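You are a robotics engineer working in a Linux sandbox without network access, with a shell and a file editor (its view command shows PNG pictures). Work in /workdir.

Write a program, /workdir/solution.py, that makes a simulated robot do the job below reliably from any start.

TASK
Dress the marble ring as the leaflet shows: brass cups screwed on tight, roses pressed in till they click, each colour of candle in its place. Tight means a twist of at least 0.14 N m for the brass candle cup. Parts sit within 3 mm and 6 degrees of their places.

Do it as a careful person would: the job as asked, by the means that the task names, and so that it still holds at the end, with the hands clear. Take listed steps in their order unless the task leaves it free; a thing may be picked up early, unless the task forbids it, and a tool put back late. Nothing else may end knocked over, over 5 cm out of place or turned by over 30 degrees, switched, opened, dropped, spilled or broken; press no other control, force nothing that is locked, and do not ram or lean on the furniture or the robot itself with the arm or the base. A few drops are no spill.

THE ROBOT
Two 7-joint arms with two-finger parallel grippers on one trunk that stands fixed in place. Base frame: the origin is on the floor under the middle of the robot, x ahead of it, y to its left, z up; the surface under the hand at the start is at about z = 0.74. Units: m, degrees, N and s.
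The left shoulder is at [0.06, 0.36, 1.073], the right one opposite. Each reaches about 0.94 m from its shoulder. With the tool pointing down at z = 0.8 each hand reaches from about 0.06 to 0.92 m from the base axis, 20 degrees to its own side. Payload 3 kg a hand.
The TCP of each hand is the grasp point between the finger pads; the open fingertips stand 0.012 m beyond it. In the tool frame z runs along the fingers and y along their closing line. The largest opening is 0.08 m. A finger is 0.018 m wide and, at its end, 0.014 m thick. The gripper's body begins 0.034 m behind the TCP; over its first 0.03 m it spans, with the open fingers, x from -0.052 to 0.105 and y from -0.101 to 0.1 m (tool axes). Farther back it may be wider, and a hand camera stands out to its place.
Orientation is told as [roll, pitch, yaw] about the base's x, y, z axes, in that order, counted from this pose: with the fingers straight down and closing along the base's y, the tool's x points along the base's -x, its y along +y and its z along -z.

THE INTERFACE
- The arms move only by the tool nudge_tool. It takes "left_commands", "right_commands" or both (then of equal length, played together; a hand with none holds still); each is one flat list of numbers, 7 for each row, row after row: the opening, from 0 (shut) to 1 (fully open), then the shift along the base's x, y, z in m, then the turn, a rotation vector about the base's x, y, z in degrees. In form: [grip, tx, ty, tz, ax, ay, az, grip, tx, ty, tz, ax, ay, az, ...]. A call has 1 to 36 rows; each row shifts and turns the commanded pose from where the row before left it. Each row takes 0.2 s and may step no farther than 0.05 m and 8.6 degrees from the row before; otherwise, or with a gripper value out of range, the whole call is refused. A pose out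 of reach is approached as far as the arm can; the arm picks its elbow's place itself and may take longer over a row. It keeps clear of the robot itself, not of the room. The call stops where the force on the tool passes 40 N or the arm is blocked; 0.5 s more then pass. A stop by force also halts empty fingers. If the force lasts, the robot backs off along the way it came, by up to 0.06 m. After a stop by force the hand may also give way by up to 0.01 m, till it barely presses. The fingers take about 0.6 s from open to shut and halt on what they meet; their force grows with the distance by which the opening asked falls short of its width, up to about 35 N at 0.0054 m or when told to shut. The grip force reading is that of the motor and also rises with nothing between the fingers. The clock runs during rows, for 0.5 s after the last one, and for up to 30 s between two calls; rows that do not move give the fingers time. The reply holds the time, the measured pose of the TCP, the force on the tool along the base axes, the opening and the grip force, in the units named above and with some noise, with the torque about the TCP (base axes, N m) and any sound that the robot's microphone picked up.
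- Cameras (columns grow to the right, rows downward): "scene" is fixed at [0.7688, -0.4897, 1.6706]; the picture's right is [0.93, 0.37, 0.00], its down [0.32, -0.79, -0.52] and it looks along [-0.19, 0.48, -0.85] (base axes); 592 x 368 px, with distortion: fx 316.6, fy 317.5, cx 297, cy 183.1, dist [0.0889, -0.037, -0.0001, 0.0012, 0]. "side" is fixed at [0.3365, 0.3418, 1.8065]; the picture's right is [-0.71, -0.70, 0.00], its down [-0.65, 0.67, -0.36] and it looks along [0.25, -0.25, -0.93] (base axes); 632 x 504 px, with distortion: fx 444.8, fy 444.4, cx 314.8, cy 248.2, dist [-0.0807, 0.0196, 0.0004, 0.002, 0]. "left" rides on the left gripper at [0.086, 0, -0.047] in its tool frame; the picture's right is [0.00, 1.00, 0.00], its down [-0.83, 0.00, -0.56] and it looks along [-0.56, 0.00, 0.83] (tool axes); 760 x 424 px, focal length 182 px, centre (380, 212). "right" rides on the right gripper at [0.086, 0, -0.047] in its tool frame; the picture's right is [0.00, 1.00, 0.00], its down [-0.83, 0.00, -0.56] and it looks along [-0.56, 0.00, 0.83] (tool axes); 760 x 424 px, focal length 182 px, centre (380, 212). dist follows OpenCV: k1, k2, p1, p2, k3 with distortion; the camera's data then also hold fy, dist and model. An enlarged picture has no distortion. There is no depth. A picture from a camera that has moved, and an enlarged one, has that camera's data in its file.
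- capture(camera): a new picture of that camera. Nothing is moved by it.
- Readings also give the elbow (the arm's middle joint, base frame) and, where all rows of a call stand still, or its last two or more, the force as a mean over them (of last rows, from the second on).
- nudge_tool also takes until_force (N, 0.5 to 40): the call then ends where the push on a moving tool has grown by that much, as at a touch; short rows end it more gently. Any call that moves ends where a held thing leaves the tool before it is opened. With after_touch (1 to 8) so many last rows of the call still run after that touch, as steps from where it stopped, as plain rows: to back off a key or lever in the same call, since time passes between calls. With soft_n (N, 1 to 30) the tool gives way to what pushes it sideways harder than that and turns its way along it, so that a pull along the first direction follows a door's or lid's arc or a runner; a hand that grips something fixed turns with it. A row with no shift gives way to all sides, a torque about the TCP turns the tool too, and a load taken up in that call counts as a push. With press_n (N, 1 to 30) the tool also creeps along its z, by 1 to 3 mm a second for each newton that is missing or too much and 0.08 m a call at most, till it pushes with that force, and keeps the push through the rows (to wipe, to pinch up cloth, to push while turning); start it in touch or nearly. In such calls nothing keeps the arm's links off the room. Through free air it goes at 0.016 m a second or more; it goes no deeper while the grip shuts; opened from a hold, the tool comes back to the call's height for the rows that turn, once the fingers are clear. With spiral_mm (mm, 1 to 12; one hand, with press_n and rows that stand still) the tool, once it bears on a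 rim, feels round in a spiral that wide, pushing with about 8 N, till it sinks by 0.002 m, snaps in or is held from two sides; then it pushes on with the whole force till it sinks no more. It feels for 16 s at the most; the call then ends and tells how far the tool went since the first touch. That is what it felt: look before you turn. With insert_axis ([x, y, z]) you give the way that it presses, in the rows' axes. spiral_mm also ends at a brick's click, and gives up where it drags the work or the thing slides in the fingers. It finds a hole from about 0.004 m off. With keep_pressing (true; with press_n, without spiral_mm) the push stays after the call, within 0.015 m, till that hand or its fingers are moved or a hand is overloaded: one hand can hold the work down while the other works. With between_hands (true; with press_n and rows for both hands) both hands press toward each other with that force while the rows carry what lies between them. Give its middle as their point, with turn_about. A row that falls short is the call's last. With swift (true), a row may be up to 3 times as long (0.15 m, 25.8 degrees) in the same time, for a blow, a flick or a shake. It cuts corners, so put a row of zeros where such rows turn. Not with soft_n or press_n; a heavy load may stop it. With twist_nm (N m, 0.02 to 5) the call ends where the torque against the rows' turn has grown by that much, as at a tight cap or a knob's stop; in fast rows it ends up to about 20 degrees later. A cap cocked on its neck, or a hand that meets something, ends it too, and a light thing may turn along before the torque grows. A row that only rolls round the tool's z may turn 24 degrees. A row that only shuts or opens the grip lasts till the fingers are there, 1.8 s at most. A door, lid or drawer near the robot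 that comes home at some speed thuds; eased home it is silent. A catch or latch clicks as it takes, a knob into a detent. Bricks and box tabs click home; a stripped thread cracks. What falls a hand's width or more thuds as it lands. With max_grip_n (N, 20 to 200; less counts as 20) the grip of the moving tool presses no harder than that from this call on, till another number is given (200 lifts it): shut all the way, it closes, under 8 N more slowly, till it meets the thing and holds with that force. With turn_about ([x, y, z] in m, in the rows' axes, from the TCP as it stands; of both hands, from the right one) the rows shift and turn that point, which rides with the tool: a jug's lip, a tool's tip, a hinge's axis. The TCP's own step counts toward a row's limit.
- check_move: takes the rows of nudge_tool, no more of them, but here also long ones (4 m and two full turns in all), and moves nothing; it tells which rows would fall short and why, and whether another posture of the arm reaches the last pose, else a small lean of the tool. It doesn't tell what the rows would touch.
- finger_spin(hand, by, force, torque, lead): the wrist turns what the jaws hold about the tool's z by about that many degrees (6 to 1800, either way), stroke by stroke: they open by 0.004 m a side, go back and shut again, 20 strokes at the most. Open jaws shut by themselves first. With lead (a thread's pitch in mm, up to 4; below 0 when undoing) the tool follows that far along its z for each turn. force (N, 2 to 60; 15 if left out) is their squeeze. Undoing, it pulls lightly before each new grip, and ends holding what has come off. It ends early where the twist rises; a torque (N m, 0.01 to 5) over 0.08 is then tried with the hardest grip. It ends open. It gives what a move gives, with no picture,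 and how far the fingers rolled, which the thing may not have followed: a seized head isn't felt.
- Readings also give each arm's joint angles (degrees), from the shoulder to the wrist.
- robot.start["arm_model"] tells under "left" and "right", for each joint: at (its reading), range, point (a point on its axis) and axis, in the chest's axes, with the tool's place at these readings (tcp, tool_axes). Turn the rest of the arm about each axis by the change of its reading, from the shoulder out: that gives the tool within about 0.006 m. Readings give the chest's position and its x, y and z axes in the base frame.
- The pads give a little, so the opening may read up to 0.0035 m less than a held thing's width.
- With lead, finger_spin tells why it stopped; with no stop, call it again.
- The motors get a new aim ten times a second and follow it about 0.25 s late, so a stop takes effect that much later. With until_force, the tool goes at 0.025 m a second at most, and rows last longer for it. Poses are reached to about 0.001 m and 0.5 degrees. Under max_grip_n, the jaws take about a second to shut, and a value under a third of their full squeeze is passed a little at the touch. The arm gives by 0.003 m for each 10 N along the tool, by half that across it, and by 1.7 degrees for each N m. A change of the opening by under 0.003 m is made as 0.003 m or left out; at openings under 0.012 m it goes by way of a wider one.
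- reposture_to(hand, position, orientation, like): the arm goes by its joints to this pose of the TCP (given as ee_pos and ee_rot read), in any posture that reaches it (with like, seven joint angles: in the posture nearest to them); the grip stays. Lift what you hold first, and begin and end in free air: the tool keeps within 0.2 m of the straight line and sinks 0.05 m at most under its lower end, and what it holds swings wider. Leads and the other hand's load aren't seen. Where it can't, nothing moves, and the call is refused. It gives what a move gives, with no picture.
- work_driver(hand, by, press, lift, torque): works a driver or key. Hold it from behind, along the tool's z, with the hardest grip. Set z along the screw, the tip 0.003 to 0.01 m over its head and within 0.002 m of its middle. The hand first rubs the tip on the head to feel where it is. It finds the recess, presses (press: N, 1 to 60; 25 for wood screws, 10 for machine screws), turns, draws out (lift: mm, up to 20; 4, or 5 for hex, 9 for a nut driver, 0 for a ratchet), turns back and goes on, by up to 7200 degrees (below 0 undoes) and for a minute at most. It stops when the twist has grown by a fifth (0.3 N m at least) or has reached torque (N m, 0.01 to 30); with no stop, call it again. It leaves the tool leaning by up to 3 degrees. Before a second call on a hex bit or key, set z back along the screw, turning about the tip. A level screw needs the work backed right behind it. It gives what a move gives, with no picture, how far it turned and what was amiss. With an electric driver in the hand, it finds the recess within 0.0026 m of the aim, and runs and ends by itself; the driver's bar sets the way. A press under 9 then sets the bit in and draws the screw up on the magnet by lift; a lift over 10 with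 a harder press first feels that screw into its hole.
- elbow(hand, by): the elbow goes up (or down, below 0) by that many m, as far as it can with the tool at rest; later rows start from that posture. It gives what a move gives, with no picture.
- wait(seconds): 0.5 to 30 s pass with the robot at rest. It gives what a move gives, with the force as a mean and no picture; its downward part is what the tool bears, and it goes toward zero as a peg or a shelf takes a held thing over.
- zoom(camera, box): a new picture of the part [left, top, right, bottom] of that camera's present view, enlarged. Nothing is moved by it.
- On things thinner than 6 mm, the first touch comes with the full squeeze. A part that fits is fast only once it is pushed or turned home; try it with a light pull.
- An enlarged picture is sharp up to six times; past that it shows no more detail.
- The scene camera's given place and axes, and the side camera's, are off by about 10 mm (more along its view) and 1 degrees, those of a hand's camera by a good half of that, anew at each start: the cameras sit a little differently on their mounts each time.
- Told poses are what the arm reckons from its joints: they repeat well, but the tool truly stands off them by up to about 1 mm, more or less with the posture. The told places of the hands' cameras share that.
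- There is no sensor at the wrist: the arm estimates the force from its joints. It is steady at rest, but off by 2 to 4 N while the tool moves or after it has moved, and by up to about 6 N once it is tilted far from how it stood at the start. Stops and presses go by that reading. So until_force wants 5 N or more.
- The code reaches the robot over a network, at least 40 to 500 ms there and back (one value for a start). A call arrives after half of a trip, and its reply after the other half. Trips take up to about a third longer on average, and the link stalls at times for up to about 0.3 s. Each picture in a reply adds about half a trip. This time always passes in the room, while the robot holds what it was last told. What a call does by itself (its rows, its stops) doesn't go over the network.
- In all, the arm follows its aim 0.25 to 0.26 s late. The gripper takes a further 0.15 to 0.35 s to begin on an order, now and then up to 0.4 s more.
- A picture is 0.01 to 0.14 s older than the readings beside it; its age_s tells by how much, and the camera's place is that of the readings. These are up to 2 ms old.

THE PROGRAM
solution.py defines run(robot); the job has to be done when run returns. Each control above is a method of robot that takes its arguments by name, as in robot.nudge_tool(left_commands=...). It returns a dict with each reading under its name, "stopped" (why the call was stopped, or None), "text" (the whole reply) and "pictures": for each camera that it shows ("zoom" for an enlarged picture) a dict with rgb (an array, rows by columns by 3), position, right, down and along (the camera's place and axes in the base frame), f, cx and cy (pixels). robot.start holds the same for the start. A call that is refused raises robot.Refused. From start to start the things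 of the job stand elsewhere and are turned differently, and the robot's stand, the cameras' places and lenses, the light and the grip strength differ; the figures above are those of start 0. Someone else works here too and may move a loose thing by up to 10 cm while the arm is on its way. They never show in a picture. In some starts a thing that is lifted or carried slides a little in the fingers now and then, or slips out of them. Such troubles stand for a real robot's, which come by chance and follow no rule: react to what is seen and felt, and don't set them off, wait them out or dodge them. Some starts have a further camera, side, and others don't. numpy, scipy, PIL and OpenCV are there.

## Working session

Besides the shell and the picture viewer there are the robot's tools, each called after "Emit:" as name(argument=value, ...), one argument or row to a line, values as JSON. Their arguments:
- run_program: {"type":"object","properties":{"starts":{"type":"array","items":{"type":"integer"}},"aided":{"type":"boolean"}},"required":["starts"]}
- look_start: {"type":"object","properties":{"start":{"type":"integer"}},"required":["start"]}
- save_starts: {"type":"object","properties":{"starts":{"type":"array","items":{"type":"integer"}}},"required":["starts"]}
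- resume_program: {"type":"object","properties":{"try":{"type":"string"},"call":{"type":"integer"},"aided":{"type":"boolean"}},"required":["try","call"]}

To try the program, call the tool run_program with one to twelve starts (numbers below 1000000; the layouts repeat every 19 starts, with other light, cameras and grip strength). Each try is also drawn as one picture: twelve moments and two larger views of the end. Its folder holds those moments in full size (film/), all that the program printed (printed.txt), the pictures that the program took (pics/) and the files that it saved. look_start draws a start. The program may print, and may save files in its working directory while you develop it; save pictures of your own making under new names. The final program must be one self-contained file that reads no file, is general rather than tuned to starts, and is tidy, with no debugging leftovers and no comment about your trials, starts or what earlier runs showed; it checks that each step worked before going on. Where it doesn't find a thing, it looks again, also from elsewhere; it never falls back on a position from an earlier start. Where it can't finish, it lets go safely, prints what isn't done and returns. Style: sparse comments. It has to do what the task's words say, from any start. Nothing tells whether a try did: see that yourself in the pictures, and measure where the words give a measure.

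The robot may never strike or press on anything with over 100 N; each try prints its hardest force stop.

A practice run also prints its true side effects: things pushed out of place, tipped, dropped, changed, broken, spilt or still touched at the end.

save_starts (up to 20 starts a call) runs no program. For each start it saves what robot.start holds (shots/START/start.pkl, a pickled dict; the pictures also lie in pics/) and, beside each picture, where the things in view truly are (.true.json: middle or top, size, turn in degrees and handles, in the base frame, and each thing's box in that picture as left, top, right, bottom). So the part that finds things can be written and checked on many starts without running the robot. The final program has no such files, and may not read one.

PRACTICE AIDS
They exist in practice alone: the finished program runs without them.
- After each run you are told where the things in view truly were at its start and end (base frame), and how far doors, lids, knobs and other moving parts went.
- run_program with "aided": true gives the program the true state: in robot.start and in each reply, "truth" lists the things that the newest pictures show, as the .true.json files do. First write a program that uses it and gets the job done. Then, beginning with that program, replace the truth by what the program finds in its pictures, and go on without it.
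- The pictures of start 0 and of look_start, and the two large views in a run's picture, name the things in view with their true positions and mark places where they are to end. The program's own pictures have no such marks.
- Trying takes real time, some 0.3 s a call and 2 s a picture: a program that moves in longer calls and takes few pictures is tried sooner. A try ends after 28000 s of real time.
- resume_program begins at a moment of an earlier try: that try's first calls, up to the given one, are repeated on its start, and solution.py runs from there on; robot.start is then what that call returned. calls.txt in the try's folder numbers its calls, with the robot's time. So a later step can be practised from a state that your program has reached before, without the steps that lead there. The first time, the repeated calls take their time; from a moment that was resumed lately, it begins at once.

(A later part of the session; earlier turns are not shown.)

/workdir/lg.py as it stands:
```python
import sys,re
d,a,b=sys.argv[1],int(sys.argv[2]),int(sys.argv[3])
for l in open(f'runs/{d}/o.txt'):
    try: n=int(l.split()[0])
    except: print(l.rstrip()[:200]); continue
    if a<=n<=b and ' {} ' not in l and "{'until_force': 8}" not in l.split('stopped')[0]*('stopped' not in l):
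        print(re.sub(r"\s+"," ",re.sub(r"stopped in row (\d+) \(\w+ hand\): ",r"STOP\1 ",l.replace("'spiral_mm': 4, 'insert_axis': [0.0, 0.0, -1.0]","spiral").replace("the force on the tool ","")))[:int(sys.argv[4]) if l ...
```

Emit:
run_program(
  starts=[132,134,143,149,155,158],
  aided=true,
)

```text
start 132: the program ran to its end; ended at 2076 s after 1002 calls; force stops 0; side effects: none; picture: runs/038_start132/film.png
truly, at the start (base frame, m): red dinner candle middle [0.766, -0.37, 0.776], turned 89.0 degrees; yellow dinner candle middle [0.668, -0.227, 0.796], turned -98.0 degrees; green dinner candle middle [0.645, -0.394, 0.806], turned -98.0 degrees; purple dinner candle middle [0.66, -0.283, 0.816], turned -98.0 degrees; brass candle cup middle [0.81, 0.228, 0.755], turned 180.0 degrees; brass candle cup middle [0.548, 0.198, 0.755], turned 19.0 degrees; brass candle cup middle [0.55, -0.287, 0.755], turned -71.0 degrees; brass candle cup middle [0.435, -0.185, 0.755], turned -133.0 degrees; pink wax rose middle [0.698, 0.102, 0.757], turned -40.0 degrees; pink wax rose middle [0.513, 0.366, 0.757], turned -28.0 degrees; pink wax rose middle [0.536, 0.128, 0.757], turned 125.0 degrees; pink wax rose middle [0.761, 0.276, 0.757], turned -95.0 degrees; rose rack middle [0.63, 0.2, 0.75], turned -90.0 degrees; marble ring middle [0.584, -0.06, 0.756], turned -90.0 degrees; candle block middle [0.656, -0.31, 0.757], turned -98.0 degrees; yellow wax cake wedge middle [0.525, -0.565, 0.763], turned 110.0 degrees
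truly, at the end (base frame, m): red dinner candle middle [0.531, -0.007, 0.813], turned 93.0 degrees; yellow dinner candle middle [0.641, -0.01, 0.823], turned -44.0 degrees; green dinner candle middle [0.637, -0.121, 0.833], turned -123.0 degrees; purple dinner candle middle [0.527, -0.116, 0.843], turned -142.0 degrees; brass candle cup middle [0.637, -0.12, 0.779], turned -178.0 degrees; brass candle cup middle [0.53, -0.007, 0.779], turned -14.0 degrees; brass candle cup middle [0.641, -0.01, 0.779], turned -66.0 degrees; brass candle cup middle [0.527, -0.117, 0.779], turned -70.0 degrees; pink wax rose middle [0.662, -0.066, 0.769], turned -4.0 degrees; pink wax rose middle [0.586, 0.014, 0.769], turned -36.0 degrees; pink wax rose middle [0.506, -0.061, 0.769], turned 43.0 degrees; pink wax rose middle [0.581, -0.141, 0.769], turned -57.0 degrees; yellow wax cake wedge middle [0.525, -0.565, 0.763], turned 110.0 degrees; pink wax cake wedge middle [0.52, -0.665, 0.763], turned 80.0 degrees; cream centre candle middle [0.625, -0.56, 0.785], turned -90.0 degrees; brown wax cake wedge middle [0.625, -0.66, 0.763], turned 60.0 degrees
Setback: forced drop.
Setback: something is in the way of the cup.
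Setback: something is in the way of the cup.
Setback: something is in the way of the cup.
Setback: forced drop.
Setback: forced drop.
The ring is dressed.

start 134: the program ran to its end; ended at 2142 s after 1118 calls; force stops 1, the hardest at 40 N; side effects: none; picture: runs/038_start134/film.png
truly, at the start (base frame, m): red dinner candle middle [0.657, -0.206, 0.776], turned 136.0 degrees; yellow dinner candle middle [0.535, -0.163, 0.796], turned -94.0 degrees; green dinner candle middle [0.525, -0.331, 0.806], turned -94.0 degrees; purple dinner candle middle [0.532, -0.219, 0.816], turned -94.0 degrees; brass candle cup middle [0.395, 0.076, 0.755], turned 84.0 degrees; brass candle cup middle [0.433, 0.263, 0.755], turned -47.0 degrees; brass candle cup middle [0.424, 0.016, 0.755], turned 57.0 degrees; brass candle cup middle [0.759, -0.308, 0.755], turned -169.0 degrees; pink wax rose middle [0.526, 0.37, 0.757], turned 156.0 degrees; pink wax rose middle [0.736, 0.311, 0.757], turned 87.0 degrees; pink wax rose middle [0.425, 0.189, 0.757], turned 107.0 degrees; pink wax rose middle [0.655, 0.462, 0.757], turned 3.0 degrees; candle block middle [0.53, -0.247, 0.757], turned -94.0 degrees; rose rack middle [0.63, 0.3, 0.75], turned -90.0 degrees; yellow wax cake wedge middle [0.525, -0.465, 0.763], turned 110.0 degrees; marble ring middle [0.584, 0.04, 0.756], turned -90.0 degrees
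truly, at the end (base frame, m): red dinner candle middle [0.53, 0.094, 0.813], turned 100.0 degrees; yellow dinner candle middle [0.64, 0.093, 0.823], turned -92.0 degrees; green dinner candle middle [0.64, -0.017, 0.833], turned -122.0 degrees; purple dinner candle middle [0.53, -0.017, 0.843], turned -144.0 degrees; brass candle cup middle [0.64, 0.094, 0.779], turned 116.0 degrees; brass candle cup middle [0.64, -0.016, 0.779], turned -82.0 degrees; brass candle cup middle [0.53, 0.094, 0.779], turned 34.0 degrees; brass candle cup middle [0.53, -0.016, 0.779], turned 21.0 degrees; pink wax rose middle [0.585, 0.117, 0.769], turned 149.0 degrees; pink wax rose middle [0.507, 0.039, 0.769], turned 24.0 degrees; pink wax rose middle [0.663, 0.039, 0.769], turned 166.0 degrees; pink wax rose middle [0.585, -0.039, 0.769], turned -34.0 degrees; pink wax cake wedge middle [0.52, -0.565, 0.763], turned 80.0 degrees; yellow wax cake wedge middle [0.525, -0.465, 0.763], turned 110.0 degrees; teal cake stand middle [0.57, -0.72, 0.758], turned -90.0 degrees; brown wax cake wedge middle [0.625, -0.56, 0.763], turned 60.0 degrees
Setback: forced drop.
Setback: forced drop.
Setback: forced drop.
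The ring is dressed.

start 143: the program ran to its end; ended at 2471 s after 1259 calls; force stops 0; side effects: none; picture: runs/038_start143/film.png
truly, at the start (base frame, m): red dinner candle middle [0.491, -0.435, 0.776], turned 18.0 degrees; yellow dinner candle middle [0.619, -0.338, 0.796], turned -93.0 degrees; green dinner candle middle [0.61, -0.506, 0.806], turned -93.0 degrees; purple dinner candle middle [0.616, -0.394, 0.816], turned -93.0 degrees; brass candle cup middle [0.529, 0.234, 0.755], turned 14.0 degrees; brass candle cup middle [0.446, 0.309, 0.755], turned 74.0 degrees; brass candle cup middle [0.434, -0.003, 0.755], turned 140.0 degrees; brass candle cup middle [0.446, -0.348, 0.755], turned -75.0 degrees; pink wax rose middle [0.535, 0.091, 0.757], turned 152.0 degrees; pink wax rose middle [0.765, 0.164, 0.757], turned 89.0 degrees; pink wax rose middle [0.699, 0.091, 0.757], turned -127.0 degrees; pink wax rose middle [0.476, 0.166, 0.757], turned 13.0 degrees; rose rack middle [0.63, 0.15, 0.75], turned -90.0 degrees; candle block middle [0.614, -0.422, 0.757], turned -93.0 degrees; yellow wax cake wedge middle [0.525, -0.615, 0.763], turned 110.0 degrees; marble ring middle [0.584, -0.11, 0.756], turned -90.0 degrees
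truly, at the end (base frame, m): red dinner candle middle [0.529, -0.058, 0.813], turned 11.0 degrees; yellow dinner candle middle [0.639, -0.059, 0.823], turned -58.0 degrees; green dinner candle middle [0.639, -0.17, 0.833], turned -125.0 degrees; purple dinner candle middle [0.529, -0.169, 0.843], turned -4.0 degrees; brass candle cup middle [0.529, -0.058, 0.779], turned 14.0 degrees; brass candle cup middle [0.639, -0.059, 0.779], turned 33.0 degrees; brass candle cup middle [0.638, -0.17, 0.779], turned 143.0 degrees; brass candle cup middle [0.528, -0.169, 0.779], turned -57.0 degrees; pink wax rose middle [0.583, -0.192, 0.769], turned 162.0 degrees; pink wax rose middle [0.584, -0.036, 0.769], turned 93.0 degrees; pink wax rose middle [0.662, -0.115, 0.769], turned -63.0 degrees; pink wax rose middle [0.506, -0.113, 0.769], turned 90.0 degrees; yellow wax cake wedge middle [0.525, -0.615, 0.763], turned 110.0 degrees; pink wax cake wedge middle [0.52, -0.715, 0.763], turned 80.0 degrees; cream centre candle middle [0.625, -0.61, 0.785], turned -90.0 degrees; brown wax cake wedge middle [0.625, -0.71, 0.763], turned 60.0 degrees
Setback: forced drop.
Setback: something is in the way of the cup.
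Setback: something is in the way of the cup.
Setback: something is in the way of the cup.
Setback: forced drop.
Setback: the left hand was stopped on its way: stopped in row 11 (left hand): the held thing left the tool; the commanded pose is now the measured one
Setback: forced drop.
Setback: the purple candle did not come up.
Setback: the left hand was stopped on its way: stopped in row 4 (left hand): the held thing left the tool; the commanded pose is now the measured one.
The ring is dressed.

start 149: the program ran to its end; ended at 2391 s after 1433 calls; force stops 0; side effects: none; picture: runs/038_start149/film.png
truly, at the start (base frame, m): red dinner candle middle [0.805, -0.318, 0.776], turned 110.0 degrees; yellow dinner candle middle [0.703, -0.169, 0.796], turned -96.0 degrees; green dinner candle middle [0.685, -0.336, 0.806], turned -96.0 degrees; purple dinner candle middle [0.697, -0.225, 0.816], turned -96.0 degrees; brass candle cup middle [0.577, 0.354, 0.755], turned -108.0 degrees; brass candle cup middle [0.662, 0.326, 0.755], turned 139.0 degrees; brass candle cup middle [0.801, -0.176, 0.755], turned -176.0 degrees; brass candle cup middle [0.573, -0.156, 0.755], turned -13.0 degrees; pink wax rose middle [0.585, 0.136, 0.757], turned 8.0 degrees; pink wax rose middle [0.775, 0.421, 0.757], turned 70.0 degrees; pink wax rose middle [0.597, 0.252, 0.757], turned -49.0 degrees; pink wax rose middle [0.525, 0.131, 0.757], turned -33.0 degrees; rose rack middle [0.73, 0.25, 0.75], turned -90.0 degrees; marble ring middle [0.684, -0.01, 0.756], turned -90.0 degrees; candle block middle [0.694, -0.252, 0.757], turned -96.0 degrees; yellow wax cake wedge middle [0.625, -0.515, 0.763], turned 110.0 degrees
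truly, at the end (base frame, m): red dinner candle middle [0.632, 0.045, 0.813], turned -132.0 degrees; yellow dinner candle middle [0.743, 0.044, 0.823], turned -97.0 degrees; green dinner candle middle [0.741, -0.065, 0.833], turned -125.0 degrees; purple dinner candle middle [0.631, -0.065, 0.843], turned -127.0 degrees; brass candle cup middle [0.632, 0.046, 0.779], turned -117.0 degrees; brass candle cup middle [0.742, 0.044, 0.779], turned 138.0 degrees; brass candle cup middle [0.631, -0.065, 0.779], turned -144.0 degrees; brass candle cup middle [0.741, -0.066, 0.779], turned -102.0 degrees; pink wax rose middle [0.764, -0.011, 0.769], turned 63.0 degrees; pink wax rose middle [0.608, -0.009, 0.769], turned -69.0 degrees; pink wax rose middle [0.687, 0.068, 0.769], turned -53.0 degrees; pink wax rose middle [0.685, -0.088, 0.769], turned 114.0 degrees; pink wax cake wedge middle [0.62, -0.615, 0.763], turned 80.0 degrees; yellow wax cake wedge middle [0.625, -0.515, 0.763], turned 110.0 degrees; teal cake stand middle [0.67, -0.77, 0.758], turned -90.0 degrees; cream centre candle middle [0.725, -0.51, 0.785], turned -90.0 degrees
Setback: the cup is not where it was.
Setback: forced drop.
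Setback: forced drop.
Setback: the purple candle did not come up.
Setback: forced drop.
Setback: something is in the way of the red candle.
Setback: the yellow candle is not where it was.
The ring is dressed.

start 155: the program ran to its end; ended at 2219 s after 1115 calls; force stops 1, the hardest at 40 N; side effects: none; picture: runs/038_start155/film.png
truly, at the start (base frame, m): red dinner candle middle [0.708, -0.232, 0.776], turned -47.0 degrees; yellow dinner candle middle [0.601, -0.171, 0.796], turned -85.0 degrees; green dinner candle middle [0.617, -0.338, 0.806], turned -85.0 degrees; purple dinner candle middle [0.607, -0.226, 0.816], turned -85.0 degrees; brass candle cup middle [0.431, 0.23, 0.755], turned 50.0 degrees; brass candle cup middle [0.675, 0.451, 0.755], turned -155.0 degrees; brass candle cup middle [0.746, -0.356, 0.755], turned -140.0 degrees; brass candle cup middle [0.516, -0.253, 0.755], turned 70.0 degrees; pink wax rose middle [0.486, 0.275, 0.757], turned 13.0 degrees; pink wax rose middle [0.814, 0.317, 0.757], turned -21.0 degrees; pink wax rose middle [0.499, 0.222, 0.757], turned -94.0 degrees; pink wax rose middle [0.733, 0.143, 0.757], turned -26.0 degrees; candle block middle [0.609, -0.254, 0.757], turned -85.0 degrees; rose rack middle [0.63, 0.25, 0.75], turned -90.0 degrees; marble ring middle [0.584, -0.01, 0.756], turned -90.0 degrees; yellow wax cake wedge middle [0.525, -0.515, 0.763], turned 110.0 degrees
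truly, at the end (base frame, m): red dinner candle middle [0.529, 0.049, 0.813], turned 135.0 degrees; yellow dinner candle middle [0.64, 0.048, 0.823], turned 176.0 degrees; green dinner candle middle [0.638, -0.062, 0.833], turned -54.0 degrees; purple dinner candle middle [0.528, -0.061, 0.843], turned -51.0 degrees; brass candle cup middle [0.529, 0.049, 0.779], turned 54.0 degrees; brass candle cup middle [0.639, 0.048, 0.779], turned -148.0 degrees; brass candle cup middle [0.528, -0.062, 0.779], turned -175.0 degrees; brass candle cup middle [0.638, -0.062, 0.779], turned 81.0 degrees; pink wax rose middle [0.505, -0.006, 0.769], turned -70.0 degrees; pink wax rose middle [0.661, -0.007, 0.769], turned -124.0 degrees; pink wax rose middle [0.584, 0.071, 0.769], turned -40.0 degrees; pink wax rose middle [0.583, -0.085, 0.769], turned 42.0 degrees; pink wax cake wedge middle [0.52, -0.615, 0.763], turned 80.0 degrees; yellow wax cake wedge middle [0.525, -0.515, 0.763], turned 110.0 degrees; cream centre candle middle [0.625, -0.51, 0.785], turned -90.0 degrees; brown wax cake wedge middle [0.625, -0.61, 0.763], turned 60.0 degrees
Setback: the right hand was stopped on its way: stopped in row 5 (right hand): the held thing left the tool; the commanded pose is now the measured on
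Setback: forced drop.
Setback: forced drop.
Setback: the right hand was stopped on its way: stopped in row 14 (right hand): the force on the tool passed its limit at 40 N (the readings are from 
The ring is dressed.

start 158: the program ran to its end; ended at 1833 s after 948 calls; force stops 0; side effects: none; picture: runs/038_start158/film.png
truly, at the start (base frame, m): red dinner candle middle [0.47, -0.21, 0.776], turned 98.0 degrees; yellow dinner candle middle [0.644, -0.257, 0.796], turned -98.0 degrees; green dinner candle middle [0.62, -0.423, 0.806], turned -98.0 degrees; purple dinner candle middle [0.636, -0.312, 0.816], turned -98.0 degrees; brass candle cup middle [0.759, 0.132, 0.755], turned 36.0 degrees; brass candle cup middle [0.42, 0.097, 0.755], turned 93.0 degrees; brass candle cup middle [0.437, -0.399, 0.755], turned 22.0 degrees; brass candle cup middle [0.51, -0.323, 0.755], turned 121.0 degrees; pink wax rose middle [0.52, 0.326, 0.757], turned -5.0 degrees; pink wax rose middle [0.787, 0.251, 0.757], turned 126.0 degrees; pink wax rose middle [0.706, 0.17, 0.757], turned 96.0 degrees; pink wax rose middle [0.513, 0.126, 0.757], turned 104.0 degrees; marble ring middle [0.584, -0.06, 0.756], turned -90.0 degrees; rose rack middle [0.63, 0.2, 0.75], turned -90.0 degrees; candle block middle [0.632, -0.34, 0.757], turned -98.0 degrees; yellow wax cake wedge middle [0.525, -0.565, 0.763], turned 110.0 degrees
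truly, at the end (base frame, m): red dinner candle middle [0.528, -0.009, 0.813], turned -43.0 degrees; yellow dinner candle middle [0.639, -0.006, 0.823], turned -137.0 degrees; green dinner candle middle [0.642, -0.116, 0.833], turned -124.0 degrees; purple dinner candle middle [0.532, -0.12, 0.843], turned -136.0 degrees; brass candle cup middle [0.528, -0.009, 0.779], turned 6.0 degrees; brass candle cup middle [0.638, -0.006, 0.779], turned 97.0 degrees; brass candle cup middle [0.531, -0.119, 0.779], turned -62.0 degrees; brass candle cup middle [0.641, -0.117, 0.779], turned 138.0 degrees; pink wax rose middle [0.587, -0.141, 0.769], turned 123.0 degrees; pink wax rose middle [0.583, 0.015, 0.769], turned 122.0 degrees; pink wax rose middle [0.663, -0.061, 0.769], turned -2.0 degrees; pink wax rose middle [0.507, -0.065, 0.769], turned 28.0 degrees; yellow wax cake wedge middle [0.525, -0.565, 0.763], turned 110.0 degrees; pink wax cake wedge middle [0.52, -0.665, 0.763], turned 80.0 degrees; cream centre candle middle [0.625, -0.56, 0.785], turned -90.0 degrees; brown wax cake wedge middle [0.625, -0.66, 0.763], turned 60.0 degrees
Setback: forced drop.
Setback: forced drop.
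Setback: forced drop.
The ring is dressed.
```

```bash
cd /workdir; cp final_v1.py solution.py; grep -h "passed its limit" runs/038_start134/o.txt | head -1 | cut -c1-120; N=$(grep "passed its limit" runs/038_start155/o.txt | head -1 | awk '{print $1}'); python lg.py 038_start155 $((N-22)) $((N)) 170 | grep -v TROUBLE; echo; for s in 132 143; do N=$(grep "in the way of the cup" runs/038_start$s/o.txt | head -1 | awk '{print $1}'); grep -E "hover|until_force': 8.*stopped|drag|NOTE any|find_ring" runs/038_start$s/o.txt | awk -v n=$N '$1>n-50' | head -13 | cut -c1-125; echo; done
```

```text
808 1640    nudge l {} [663.7, 38.2, 778.2] [-0.4, -11.1, -53.4] F [2.0, 0.4, 2.6] o 0.0466  stopped in row 1 (left hand
904 1838 hover right c0.0 [444.0, -196.0, 827.0] yaw -2 lean 0 span 0 
905 1841 nudge r {'until_force': 5} [444.6, -195.9, 826.5] [0.2, 0.0, -1.9] F [-0.4, 1.4, -1.2] o 0.0204 STOP15 changed by as mu 
906 1843 nudge r {'until_force': 5} [444.4, -195.9, 826.5] [0.1, 0.0, -1.9] F [-0.4, 0.9, -1.0] o 0.0204 STOP2 changed by as muc 
908 1845 set_down ([445.0, -196.0, 792.0], 0) 
917 1852 NOTE any green candle q 0.91 guess [445.0, -196.0, 792.0] tilt 0 fit tilt 0 to 0 ('err', [0.6, -0.3, 0.2], 0) 
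917 1852 plan None 
917 1852 plan None 
917 1852 plan None 
917 1852 plan None 
917 1852 plan None 
920 1867 hover left c3.6 [577.0, 22.0, 773.0] yaw -78 lean 15 span 0 
921 1873 nudge l {'until_force': 5} [576.5, 21.5, 775.2] [-0.1, 14.8, -78.0] F [0.0, -1.4, -1.6] o 0.0 STOP27 changed by as muc 
922 1875 nudge l {'until_force': 5} [577.1, 21.4, 775.2] [-0.1, 14.8, -78.0] F [0.5, -0.6, -1.5] o 0.0 STOP3 changed by as much 
923 1879 nudge l {'press_n': 5} [584.8, -4.1, 771.7] [-0.1, 14.9, -78.0] F [2.1, -0.1, 3.1] o 0.0 
926 1887 PRINT Setback: the right hand was stopped on its way: STOP14 passed its limit at 40 N (the readings are from after the stop) (hand on the other arm); the command

 84  162 find_ring_again ([590.3, -60.2, 763.9], np.float64(-180.0))
119  234 NOTE any cup q 0.90 guess [618.0, -55.0, 755.0] tilt 0 fit tilt 0 to 0 ('err', [0.3, 0.0, -0.4], 0)
124  248 hover right c12.3 [618.0, -54.0, 764.0] yaw 14 lean 30 span 0 
128  254    nudge r {'until_force': 8} [617.0, -53.6, 771.9] [-0.2, 29.7, 13.8] F [-2.2, 1.2, -2.3] o 0.0465  stopped in row 
132  264 find_ring_again ([590.2, -59.8, 763.9], np.float64(180.0))
166  331 NOTE any cup q 0.91 guess [618.0, -54.0, 755.0] tilt 0 fit tilt 0 to 0 ('err', [0.6, 0.1, -0.4], 0)
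168  340 hover right c18.7 [619.0, -54.0, 767.0] yaw 9 lean 40 span 0 
172  347    nudge r {'until_force': 8} [618.8, -54.0, 775.1] [0.1, 40.0, 9.2] F [0.4, 1.3, -1.1] o 0.0466  stopped in row 5 (
175  350 find_ring_again ([590.6, -60.5, 763.9], np.float64(-180.0))
210  418 NOTE any cup q 0.95 guess [618.0, -55.0, 755.0] tilt 0 fit tilt 0 to 0 ('err', [0.4, 0.2, 0.1], 0)
215  437 hover left c13.3 [618.0, -54.0, 764.0] yaw 13 lean 30 span 0 
219  444    nudge l {'until_force': 8} [617.7, -53.9, 773.3] [0.0, 30.2, 13.3] F [-1.5, 2.3, 2.2] o 0.0469  stopped in row 5 
222  447 find_ring_again ([590.1, -60.3, 763.9], np.float64(180.1))

321  726 find_ring_again ([585.9, -112.0, 764.3], np.float64(-179.3))
356  795 NOTE any cup q 0.97 guess [602.0, -91.0, 755.0] tilt 0 fit tilt 0 to 0 ('err', [0.5, 0.4, -0.4], 0)
360  806 hover right c12.2 [604.0, -90.0, 764.0] yaw 51 lean 30 span 0 
364  812    nudge r {'until_force': 8} [602.6, -89.6, 771.1] [0.1, 30.0, 51.6] F [1.0, -1.5, 2.3] o 0.0465  stopped in row 6 
368  823 find_ring_again ([585.8, -111.9, 764.3], np.float64(-179.4))
402  884 NOTE any cup q 0.95 guess [603.0, -91.0, 755.0] tilt 0 fit tilt 0 to 0 ('err', [0.3, 0.4, -0.4], 0)
406  895 hover right c16.1 [603.0, -90.0, 764.0] yaw 51 lean 30 span 0 
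410  901    nudge r {'until_force': 8} [602.8, -90.6, 771.1] [-0.4, 30.5, 50.9] F [-1.2, -0.7, 1.7] o 0.0465  stopped in row 
413  904 find_ring_again ([586.2, -111.7, 764.3], np.float64(-179.3))
448  973 NOTE any cup q 0.97 guess [602.0, -91.0, 755.0] tilt 0 fit tilt 0 to 0 ('err', [0.3, 0.4, 0.1], 0)
452  984 hover right c20.1 [603.0, -90.0, 764.0] yaw 51 lean 30 span 0 
456  990    nudge r {'until_force': 8} [602.1, -90.1, 770.4] [0.3, 29.7, 51.5] F [-0.2, -1.6, 2.0] o 0.0465  stopped in row 5
460 1001 find_ring_again ([585.7, -112.0, 764.3], np.float64(-179.4))
```

```bash
cd /workdir; ls; wc -l src/*.py; cat mk.sh; cat lg.py; ls runs | tail -20
```

```text
__pycache__
cal.pkl
cal1.py
ed.py
final_v1.py
lg.py
mk.sh
mont.py
mounts.py
off.py
old
pics
rows.pkl
runs
sheet.py
shots
sm.py
solution.py
src
src_v1
src_v2a
src_v3
src_v4
src_v5
start0
t_a.py
t_any.py
t_any2.py
t_b.py
t_cal.py
t_cal2.py
t_col.py
t_err.py
t_held.py
t_leaf.py
t_map.py
t_miss.py
t_prof.py
t_reach.py
t_ring0.py
t_ring1.py
t_slide.py
t_st.py
t_stuck.py
t_sur.py
t_well.py
t_well2.py
tab.py
tab.txt
v
  337 src/a_core.py
  156 src/b_ring.py
   92 src/c_survey.py
  204 src/d_shapes.py
  130 src/e_room.py
  584 src/f_job.py
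   13 src/x_probe.py
   23 src/y_drop.py
   19 src/y_well.py
  104 src/z_debug.py
 1662 total
cd /workdir/src; cat a_core.py b_ring.py c_survey.py d_shapes.py e_room.py f_job.py "$@" > ../solution.py; cd ..; python -m py_compile solution.py && wc -l solution.py
import sys,re
d,a,b=sys.argv[1],int(sys.argv[2]),int(sys.argv[3])
for l in open(f'runs/{d}/o.txt'):
    try: n=int(l.split()[0])
    except: print(l.rstrip()[:200]); continue
    if a<=n<=b and ' {} ' not in l and "{'until_force': 8}" not in l.split('stopped')[0]*('stopped' not in l):
        print(re.sub(r"\s+"," ",re.sub(r"stopped in row (\d+) \(\w+ hand\): ",r"STOP\1 ",l.replace("'spiral_mm': 4, 'insert_axis': [0.0, 0.0, -1.0]","spiral").replace("the force on the tool ","")))[:int(sys.argv[4]) if len(sys.argv)>4 else 165])
032_start215
033_start204
034_start208
035_start206
035_start208
035_start211
035_start213
036_start132
036_start134
036_start137
036_start140
036_start143
036_start146
037_start134
038_start132
038_start134
038_start143
038_start149
038_start155
038_start158
```

```bash
cd /workdir; cat src/a_core.py
```

```text
"""Dress the marble ring as its leaflet shows: screw on the cups, press in the roses, set the candles."""
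import itertools
from functools import cache, cached_property
from typing import NamedTuple

import cv2
import numpy as np
from scipy import ndimage
from scipy.optimize import least_squares, linear_sum_assignment
from scipy.spatial.transform import Rotation

UP = np.array([0.0, 0.0, 1.0])
TOOL_DOWN = np.diag([-1.0, 1.0, -1.0])
STILL = [0.0] * 6
TABLE_GUESS = 0.74
MAX_OPENING = 0.08
TIP = 0.012
REACH = 0.712                       # shoulder to wrist, with the elbow still bent
LEANS = (0.0, -15.0, 15.0, 30.0, 40.0, 48.0)
CAMERA_AT = np.array([0.086, 0.0, -0.047])

RING_HEIGHT = 0.024
RING_INNER, RING_OUTER = 0.052, 0.104
SEAT_RADIUS = 0.078
HOLE_RADIUS, HOLE_CHAMFER = 0.0033, 0.002
TINTS = ("gold", "pink", "red", "green", "purple")
HOLES, STUDS = (0, 2, 4, 6), (1, 3, 5, 7)
THREAD = 1080.0                     # degrees from setting a cup on to its being tight
TIGHT_TORQUE, UNDO_TORQUE = 0.23, 0.3
LEAST_TORQUE = 0.18                 # still tight, for fingers that slip before the full torque
BLOCK_HEIGHT, BLOCK_FLOOR = 0.034, 0.010
ROSE_LYING = 50                     # the tilt at which a rose rests on its stem and its rim
LEAFLET_LEAN = np.radians(27.0)


class Kind(NamedTuple):
    """A round part. Heights count from its foot; entry and rest are the foot's heights over the ring's top."""
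    name: str
    tint: str
    profile: tuple                  # (height, radius) of its coloured body
    height: float
    grip: float
    entry: float = 0.0
    rest: float = 0.0

    @property
    def width(self):
        return 2 * max(radius for _, radius in self.profile)

    @property
    def gape(self):
        """How wide the fingers open for it."""
        return self.width + 0.017

    @property
    def middle(self):
        return (self.profile[0][0] + self.profile[-1][0]) / 2


def candle(name, tint, height):
    profile = ((0.0008, 0.0103), (height - 0.0205, 0.0104), (height - 0.0145, 0.0077), (height - 0.0095, 0.0028))
    return Kind(name + " candle", tint, profile, height, height - 0.026, 0.030, 0.012)


STUD = Kind("stud", "warm", ((0.0, 0.003), (0.008, 0.003)), 0.008, 0.004)
CUP = Kind("cup", "gold", ((0.0005, 0.0148), (0.0297, 0.0148)), 0.030, 0.020, 0.008, 0.003)
ROSE = Kind("rose", "pink", ((0.012, 0.004), (0.0157, 0.015), (0.026, 0.015), (0.0318, 0.008), (0.034, 0.004)),
            0.034, 0.027, 0.0, -0.011)
CANDLES = (candle("purple", "purple", 0.133), candle("green", "green", 0.113), candle("yellow", "gold", 0.093),
           candle("red", "red", 0.073))


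class Trouble(Exception):
    """A step did not work; the caller looks again and retries."""


def heading(degrees):
    a = np.radians(degrees)
    return np.stack([np.cos(a), np.sin(a), np.zeros_like(a)], -1)


def attitude(yaw, lean=0.0):
    """Tool axes for a yaw and a lean about the closing line (above 0 lifts the camera)."""
    yaw, lean = np.broadcast_arrays(yaw, np.radians(lean))
    ahead, sin, cos = heading(yaw), np.sin(lean)[..., None], np.cos(lean)[..., None]
    return np.stack([sin * UP - cos * ahead, heading(yaw + 90.0), -sin * ahead - cos * UP], -1)


def bearing(vector):
    return float(np.degrees(np.arctan2(vector[1], vector[0])))


def wrap(degrees):
    return (degrees + 180.0) % 360.0 - 180.0


def gap(a, b):
    return float(np.hypot(a[0] - b[0], a[1] - b[1]))


def level(point, z):
    return np.array([point[0], point[1], z])


def ramp(x, zero, one):
    return np.clip((x - zero) / (one - zero), 0.0, 1.0)


def sample(image, uv, outside=np.nan):
    uv = np.asarray(uv, np.float32)
    flat = uv.reshape(-1, uv.shape[-2], 2)
    out = cv2.remap(image, flat, None, cv2.INTER_LINEAR, borderMode=cv2.BORDER_CONSTANT,
                    borderValue=(outside,) * 4)
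    return out.reshape(uv.shape[:-1] + image.shape[2:])


def chroma_of(rgb):
    """log(red / green) and log(blue / green)."""
    return np.log((rgb[..., ::2] + 6.0) / (rgb[..., 1:2] + 6.0))


def tint(chroma, name):
    """How surely each pixel has a colour, from 0 to 1."""
    red, blue = chroma[..., 0], chroma[..., 1]
    if name == "gold":
        return ramp(blue, -0.42, -0.66) * ramp(red + 0.12 * blue, 0.04, 0.09) * ramp(red + 0.3 * blue, 0.5, 0.35)
    if name == "warm":
        return ramp(blue, -0.18, -0.42)
    if name == "pink":
        return ramp(red, 0.2, 0.45) * ramp(blue - 0.15 * red, -0.08, 0.06) * ramp(red - blue, 0.0, 0.15) \
            * ramp(red - 2.0 * blue, 0.62, 0.45)
    if name == "red":
        return ramp(red, 0.4, 0.8) * ramp(red - 2.0 * blue, 0.45, 0.62) * ramp(blue, -0.5, -0.35)
    if name == "green":
        return ramp(red, -0.03, -0.3) * ramp(blue, -0.08, -0.2)
    return ramp(blue, 0.08, 0.35) * ramp(blue - red, -0.12, 0.03) * ramp(red, 0.08, 0.18)


class View:
    """A picture of a hand camera, with the camera's place corrected by the hand's calibration."""

    def __init__(self, picture, mount, white):
        self.picture = picture
        self.white = white
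        self.masks = {}
        self.rgb = picture["rgb"]
        self.f = picture["f"]
        self.centre = np.array([picture["cx"], picture["cy"]]) - 0.5
        told = np.array([picture["right"], picture["down"], picture["along"]]).T
        self.eye = picture["position"] + told @ mount[:3]
        self.axes = told @ Rotation.from_rotvec(mount[3:]).as_matrix()

    def project(self, points):
        q = (points - self.eye) @ self.axes
        return self.centre + self.f * q[..., :2] / np.maximum(q[..., 2:], 1e-3)

    def scale(self, point):
        """Pixels per metre at a point."""
        return self.f / max((point - self.eye) @ self.axes[:, 2], 1e-3)

    def plan(self, image, centre, half, cell, outside=np.nan):
        """The image as seen from straight above on the level of centre, and the points of its cells."""
        steps = np.arange(-half, half + cell / 2, cell)
        x, y = np.meshgrid(steps, steps, indexing="ij")
        points = centre + np.stack([x, y, np.zeros_like(x)], -1)
        return sample(image, self.project(points), outside), points

    @cached_property
    def linear(self):
        return cv2.GaussianBlur(self.rgb.astype(np.float32), (0, 0), 0.7) / np.float32(self.white)

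    @cached_property
    def chroma(self):
        """Each pixel's chroma and brightness."""
        return np.dstack([chroma_of(self.linear), self.linear.max(-1)])

    def mask(self, name, blur):
        """Where the picture has a colour, blurred by so many pixels."""
        key = name, max(round(blur), 1)
        if key not in self.masks:
            self.masks[key] = cv2.GaussianBlur(tint(self.chroma, name).astype(np.float32), (0, 0), key[1])
        return self.masks[key]


class Hand:
    def __init__(self, robot, side):
        self.robot, self.side = robot, side
        self.sign = 1.0 if side == "left" else -1.0
        chest = np.array(robot.start["chest position"])
        self.shoulder = chest + np.array(robot.start["arm_model"][side]["point"][0])
        self.home = np.array([0.42, 0.6 * self.sign, 1.06])
        self.mount = np.zeros(6)
        self.white = np.ones(3)
        self.load = None                # the held part's pose in the tool frame
        self.snaps = 0
        self.take(robot.start)
        self.start_axes = self.axes
        self.width = min(self.opening, MAX_OPENING)

    def take(self, reply):
        self.reply = reply
        self.snaps += any(sound in reply["text"].partition("heard")[2] for sound in ("snap", "click"))
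        self.tcp = np.array(reply[self.side + "_ee_pos"])
        self.axes = Rotation.from_euler("xyz", reply[self.side + "_ee_rot"], degrees=True).as_matrix() @ TOOL_DOWN
        closing = self.axes[:, 1]
        turn = self.sign * reply[self.side + "_joint angles"][6] + bearing(self.tcp - self.shoulder)
        self.yaw = turn + wrap(bearing(closing) - 90.0 - turn)
        self.lean = float(np.degrees(np.arctan2(-self.axes[:, 2] @ heading(self.yaw), -self.axes[2, 2])))
        return reply

    @property
    def opening(self):
        return self.reply[self.side + "_opening"]

    @property
    def force(self):
        return np.array(self.reply[self.side + "_ft_force"])

    def stretch(self, tcp, yaw=0.0, lean=0.0):
        """The distance from the shoulder to the wrist."""
        along = attitude(yaw, lean)[..., 2]
        to_flange = tcp - 0.207 * along - self.shoulder
        axial = np.sum(to_flange * along, -1)
        return np.hypot(axial, np.linalg.norm(to_flange - axial[..., None] * along, axis=-1) - 0.088)

    def within_reach(self, tcp, yaw=0.0, lean=0.0):
        """The point itself, or the nearest one towards the shoulder that the hand reaches."""
        tcp = np.array(tcp, float)
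        inward = -heading(bearing(tcp - self.shoulder))
        while self.stretch(tcp, yaw, lean) > REACH - 0.017 and gap(tcp, self.shoulder) > 0.3:
            tcp += 0.005 * inward
        return tcp

    def yaws(self, tcp, lean):
        """The yaws that the wrist allows at a place."""
        spare = 5.0 * (abs(lean) // 8)
        return np.sort(bearing(tcp - self.shoulder) + self.sign * np.arange(spare - 190.0, 95.1 - spare, 5.0))

    def rows(self, stops, step=0.04, swing=7.0):
        """Rows that lead from the present pose through stops, each a (tcp, yaw, lean)."""
        rows = []
        tcp, yaw, lean, axes = self.tcp, self.yaw, self.lean, self.axes
        for goal, goal_yaw, goal_lean in stops:
            turn = np.hypot(goal_yaw - yaw, goal_lean - lean)
            count = int(max(np.ceil(np.linalg.norm(goal - tcp) / step), np.ceil(turn / swing), 1))
            for share in np.arange(1, count + 1) / count:
                ahead = attitude(yaw + share * (goal_yaw - yaw), lean + share * (goal_lean - lean))
                spin = Rotation.from_matrix(ahead @ axes.T).as_rotvec(degrees=True)
                spin *= min(1.0, 1.2 * swing / max(np.linalg.norm(spin), 1e-9))
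                rows.append([*((goal - tcp) / count), *spin])
                axes = Rotation.from_rotvec(spin, degrees=True).as_matrix() @ axes
            tcp, yaw, lean = goal, goal_yaw, goal_lean
        return rows

    def rolls(self, yaw):
        count = int(abs(yaw - self.yaw) // 22.0) + 1
        return [[0.0, 0.0, 0.0, 0.0, 0.0, (yaw - self.yaw) / count]] * count

    def commands(self, rows):
        return {self.side + "_commands": [float(x) for row in rows for x in (self.width / MAX_OPENING, *row)]}

    def reaches(self, stops):
        return "fall short" not in self.robot.check_move(**self.commands(self.rows(stops, 0.2, 25.0)))["text"]

    def play(self, rows, **options):
        """Runs rows; returns why they were stopped, or None."""
        for first in range(0, len(rows), 36):
            self.take(self.robot.nudge_tool(**self.commands(rows[first:first + 36]), **options))
            if self.reply["stopped"]:
                return self.reply["stopped"]
        return None

    def go(self, tcp, yaw=None, lean=None, step=0.04, **options):
        stop = (np.array(tcp, float), self.yaw if yaw is None else yaw, self.lean if lean is None else lean)
        return self.play(self.rows([stop], step), **options)

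    def touch(self, goal):
        """Feels its way towards goal; returns whether it was stopped twice at the same height."""
        felt = np.inf
        for _ in range(5):
            if not self.go(goal, step=0.002, until_force=5):
                return False
            if abs(self.tcp[2] - felt) < 0.001:
                return True
            felt = self.tcp[2]
        return False

    def is_at(self, tcp, yaw, lean, distance, angle):
        turn = Rotation.from_matrix(attitude(yaw, lean) @ self.axes.T).magnitude()
        return np.linalg.norm(self.tcp - tcp) < distance and np.degrees(turn) < angle

    def settle(self, tcp, yaw, lean):
        for _ in range(3):
            if not self.is_at(tcp, yaw, lean, 0.0006, 1.0):
                self.play(self.rows([(tcp, yaw, lean)], 0.02) + [STILL])
        if not self.is_at(tcp, yaw, lean, 0.002, 2.5):
            raise Trouble(f"the {self.side} hand does not reach its pose")

    def holds(self):
        return self.load is not None and self.width == 0.0 and self.opening > 0.003

    def grip(self, width):
        self.width = width
        self.play([STILL])

    def straighten(self, tcp):
        """Goes to a place in the posture that the arm began with."""
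        self.take(self.robot.reposture_to(hand=self.side, position=tcp.tolist(), orientation=[0.0, 0.0, 0.0],
                                          like=self.robot.start[self.side + "_joint angles"]))

    def view(self, picture):
        return View(picture, self.mount, self.white)

    def raise_camera(self, rise):
        """Corrects the camera's place along the fingers."""
        told = self.robot.start["pictures"][self.side]
        self.mount[:3] -= rise * np.array([told[name] @ self.start_axes[:, 2] for name in ("right", "down", "along")])

    def capture(self):
        return self.view(self.robot.capture(camera=self.side)["pictures"][self.side])

    def zoom(self, points, margin):
        """An enlarged picture that holds the points, with a margin (m) round them."""
        told = dict(self.robot.start["pictures"][self.side])
        turn = self.axes @ self.start_axes.T
        told.update({name: turn @ told[name] for name in ("right", "down", "along")})
        told["position"] = self.tcp + self.axes @ CAMERA_AT
        wide = self.view(told)
        points = np.atleast_2d(points)
        uv = wide.project(points)
        pad = np.array([[margin * wide.scale(p)] for p in points])
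        size = np.array(wide.rgb.shape[1::-1])
        low = np.clip((uv - pad).min(0), 0, size - 40)
        high = np.clip((uv + pad).max(0), low + 40, size)
        box = [int(round(x)) for x in (*low, *high)]
        return self.view(self.robot.zoom(camera=self.side, box=box)["pictures"]["zoom"])
```

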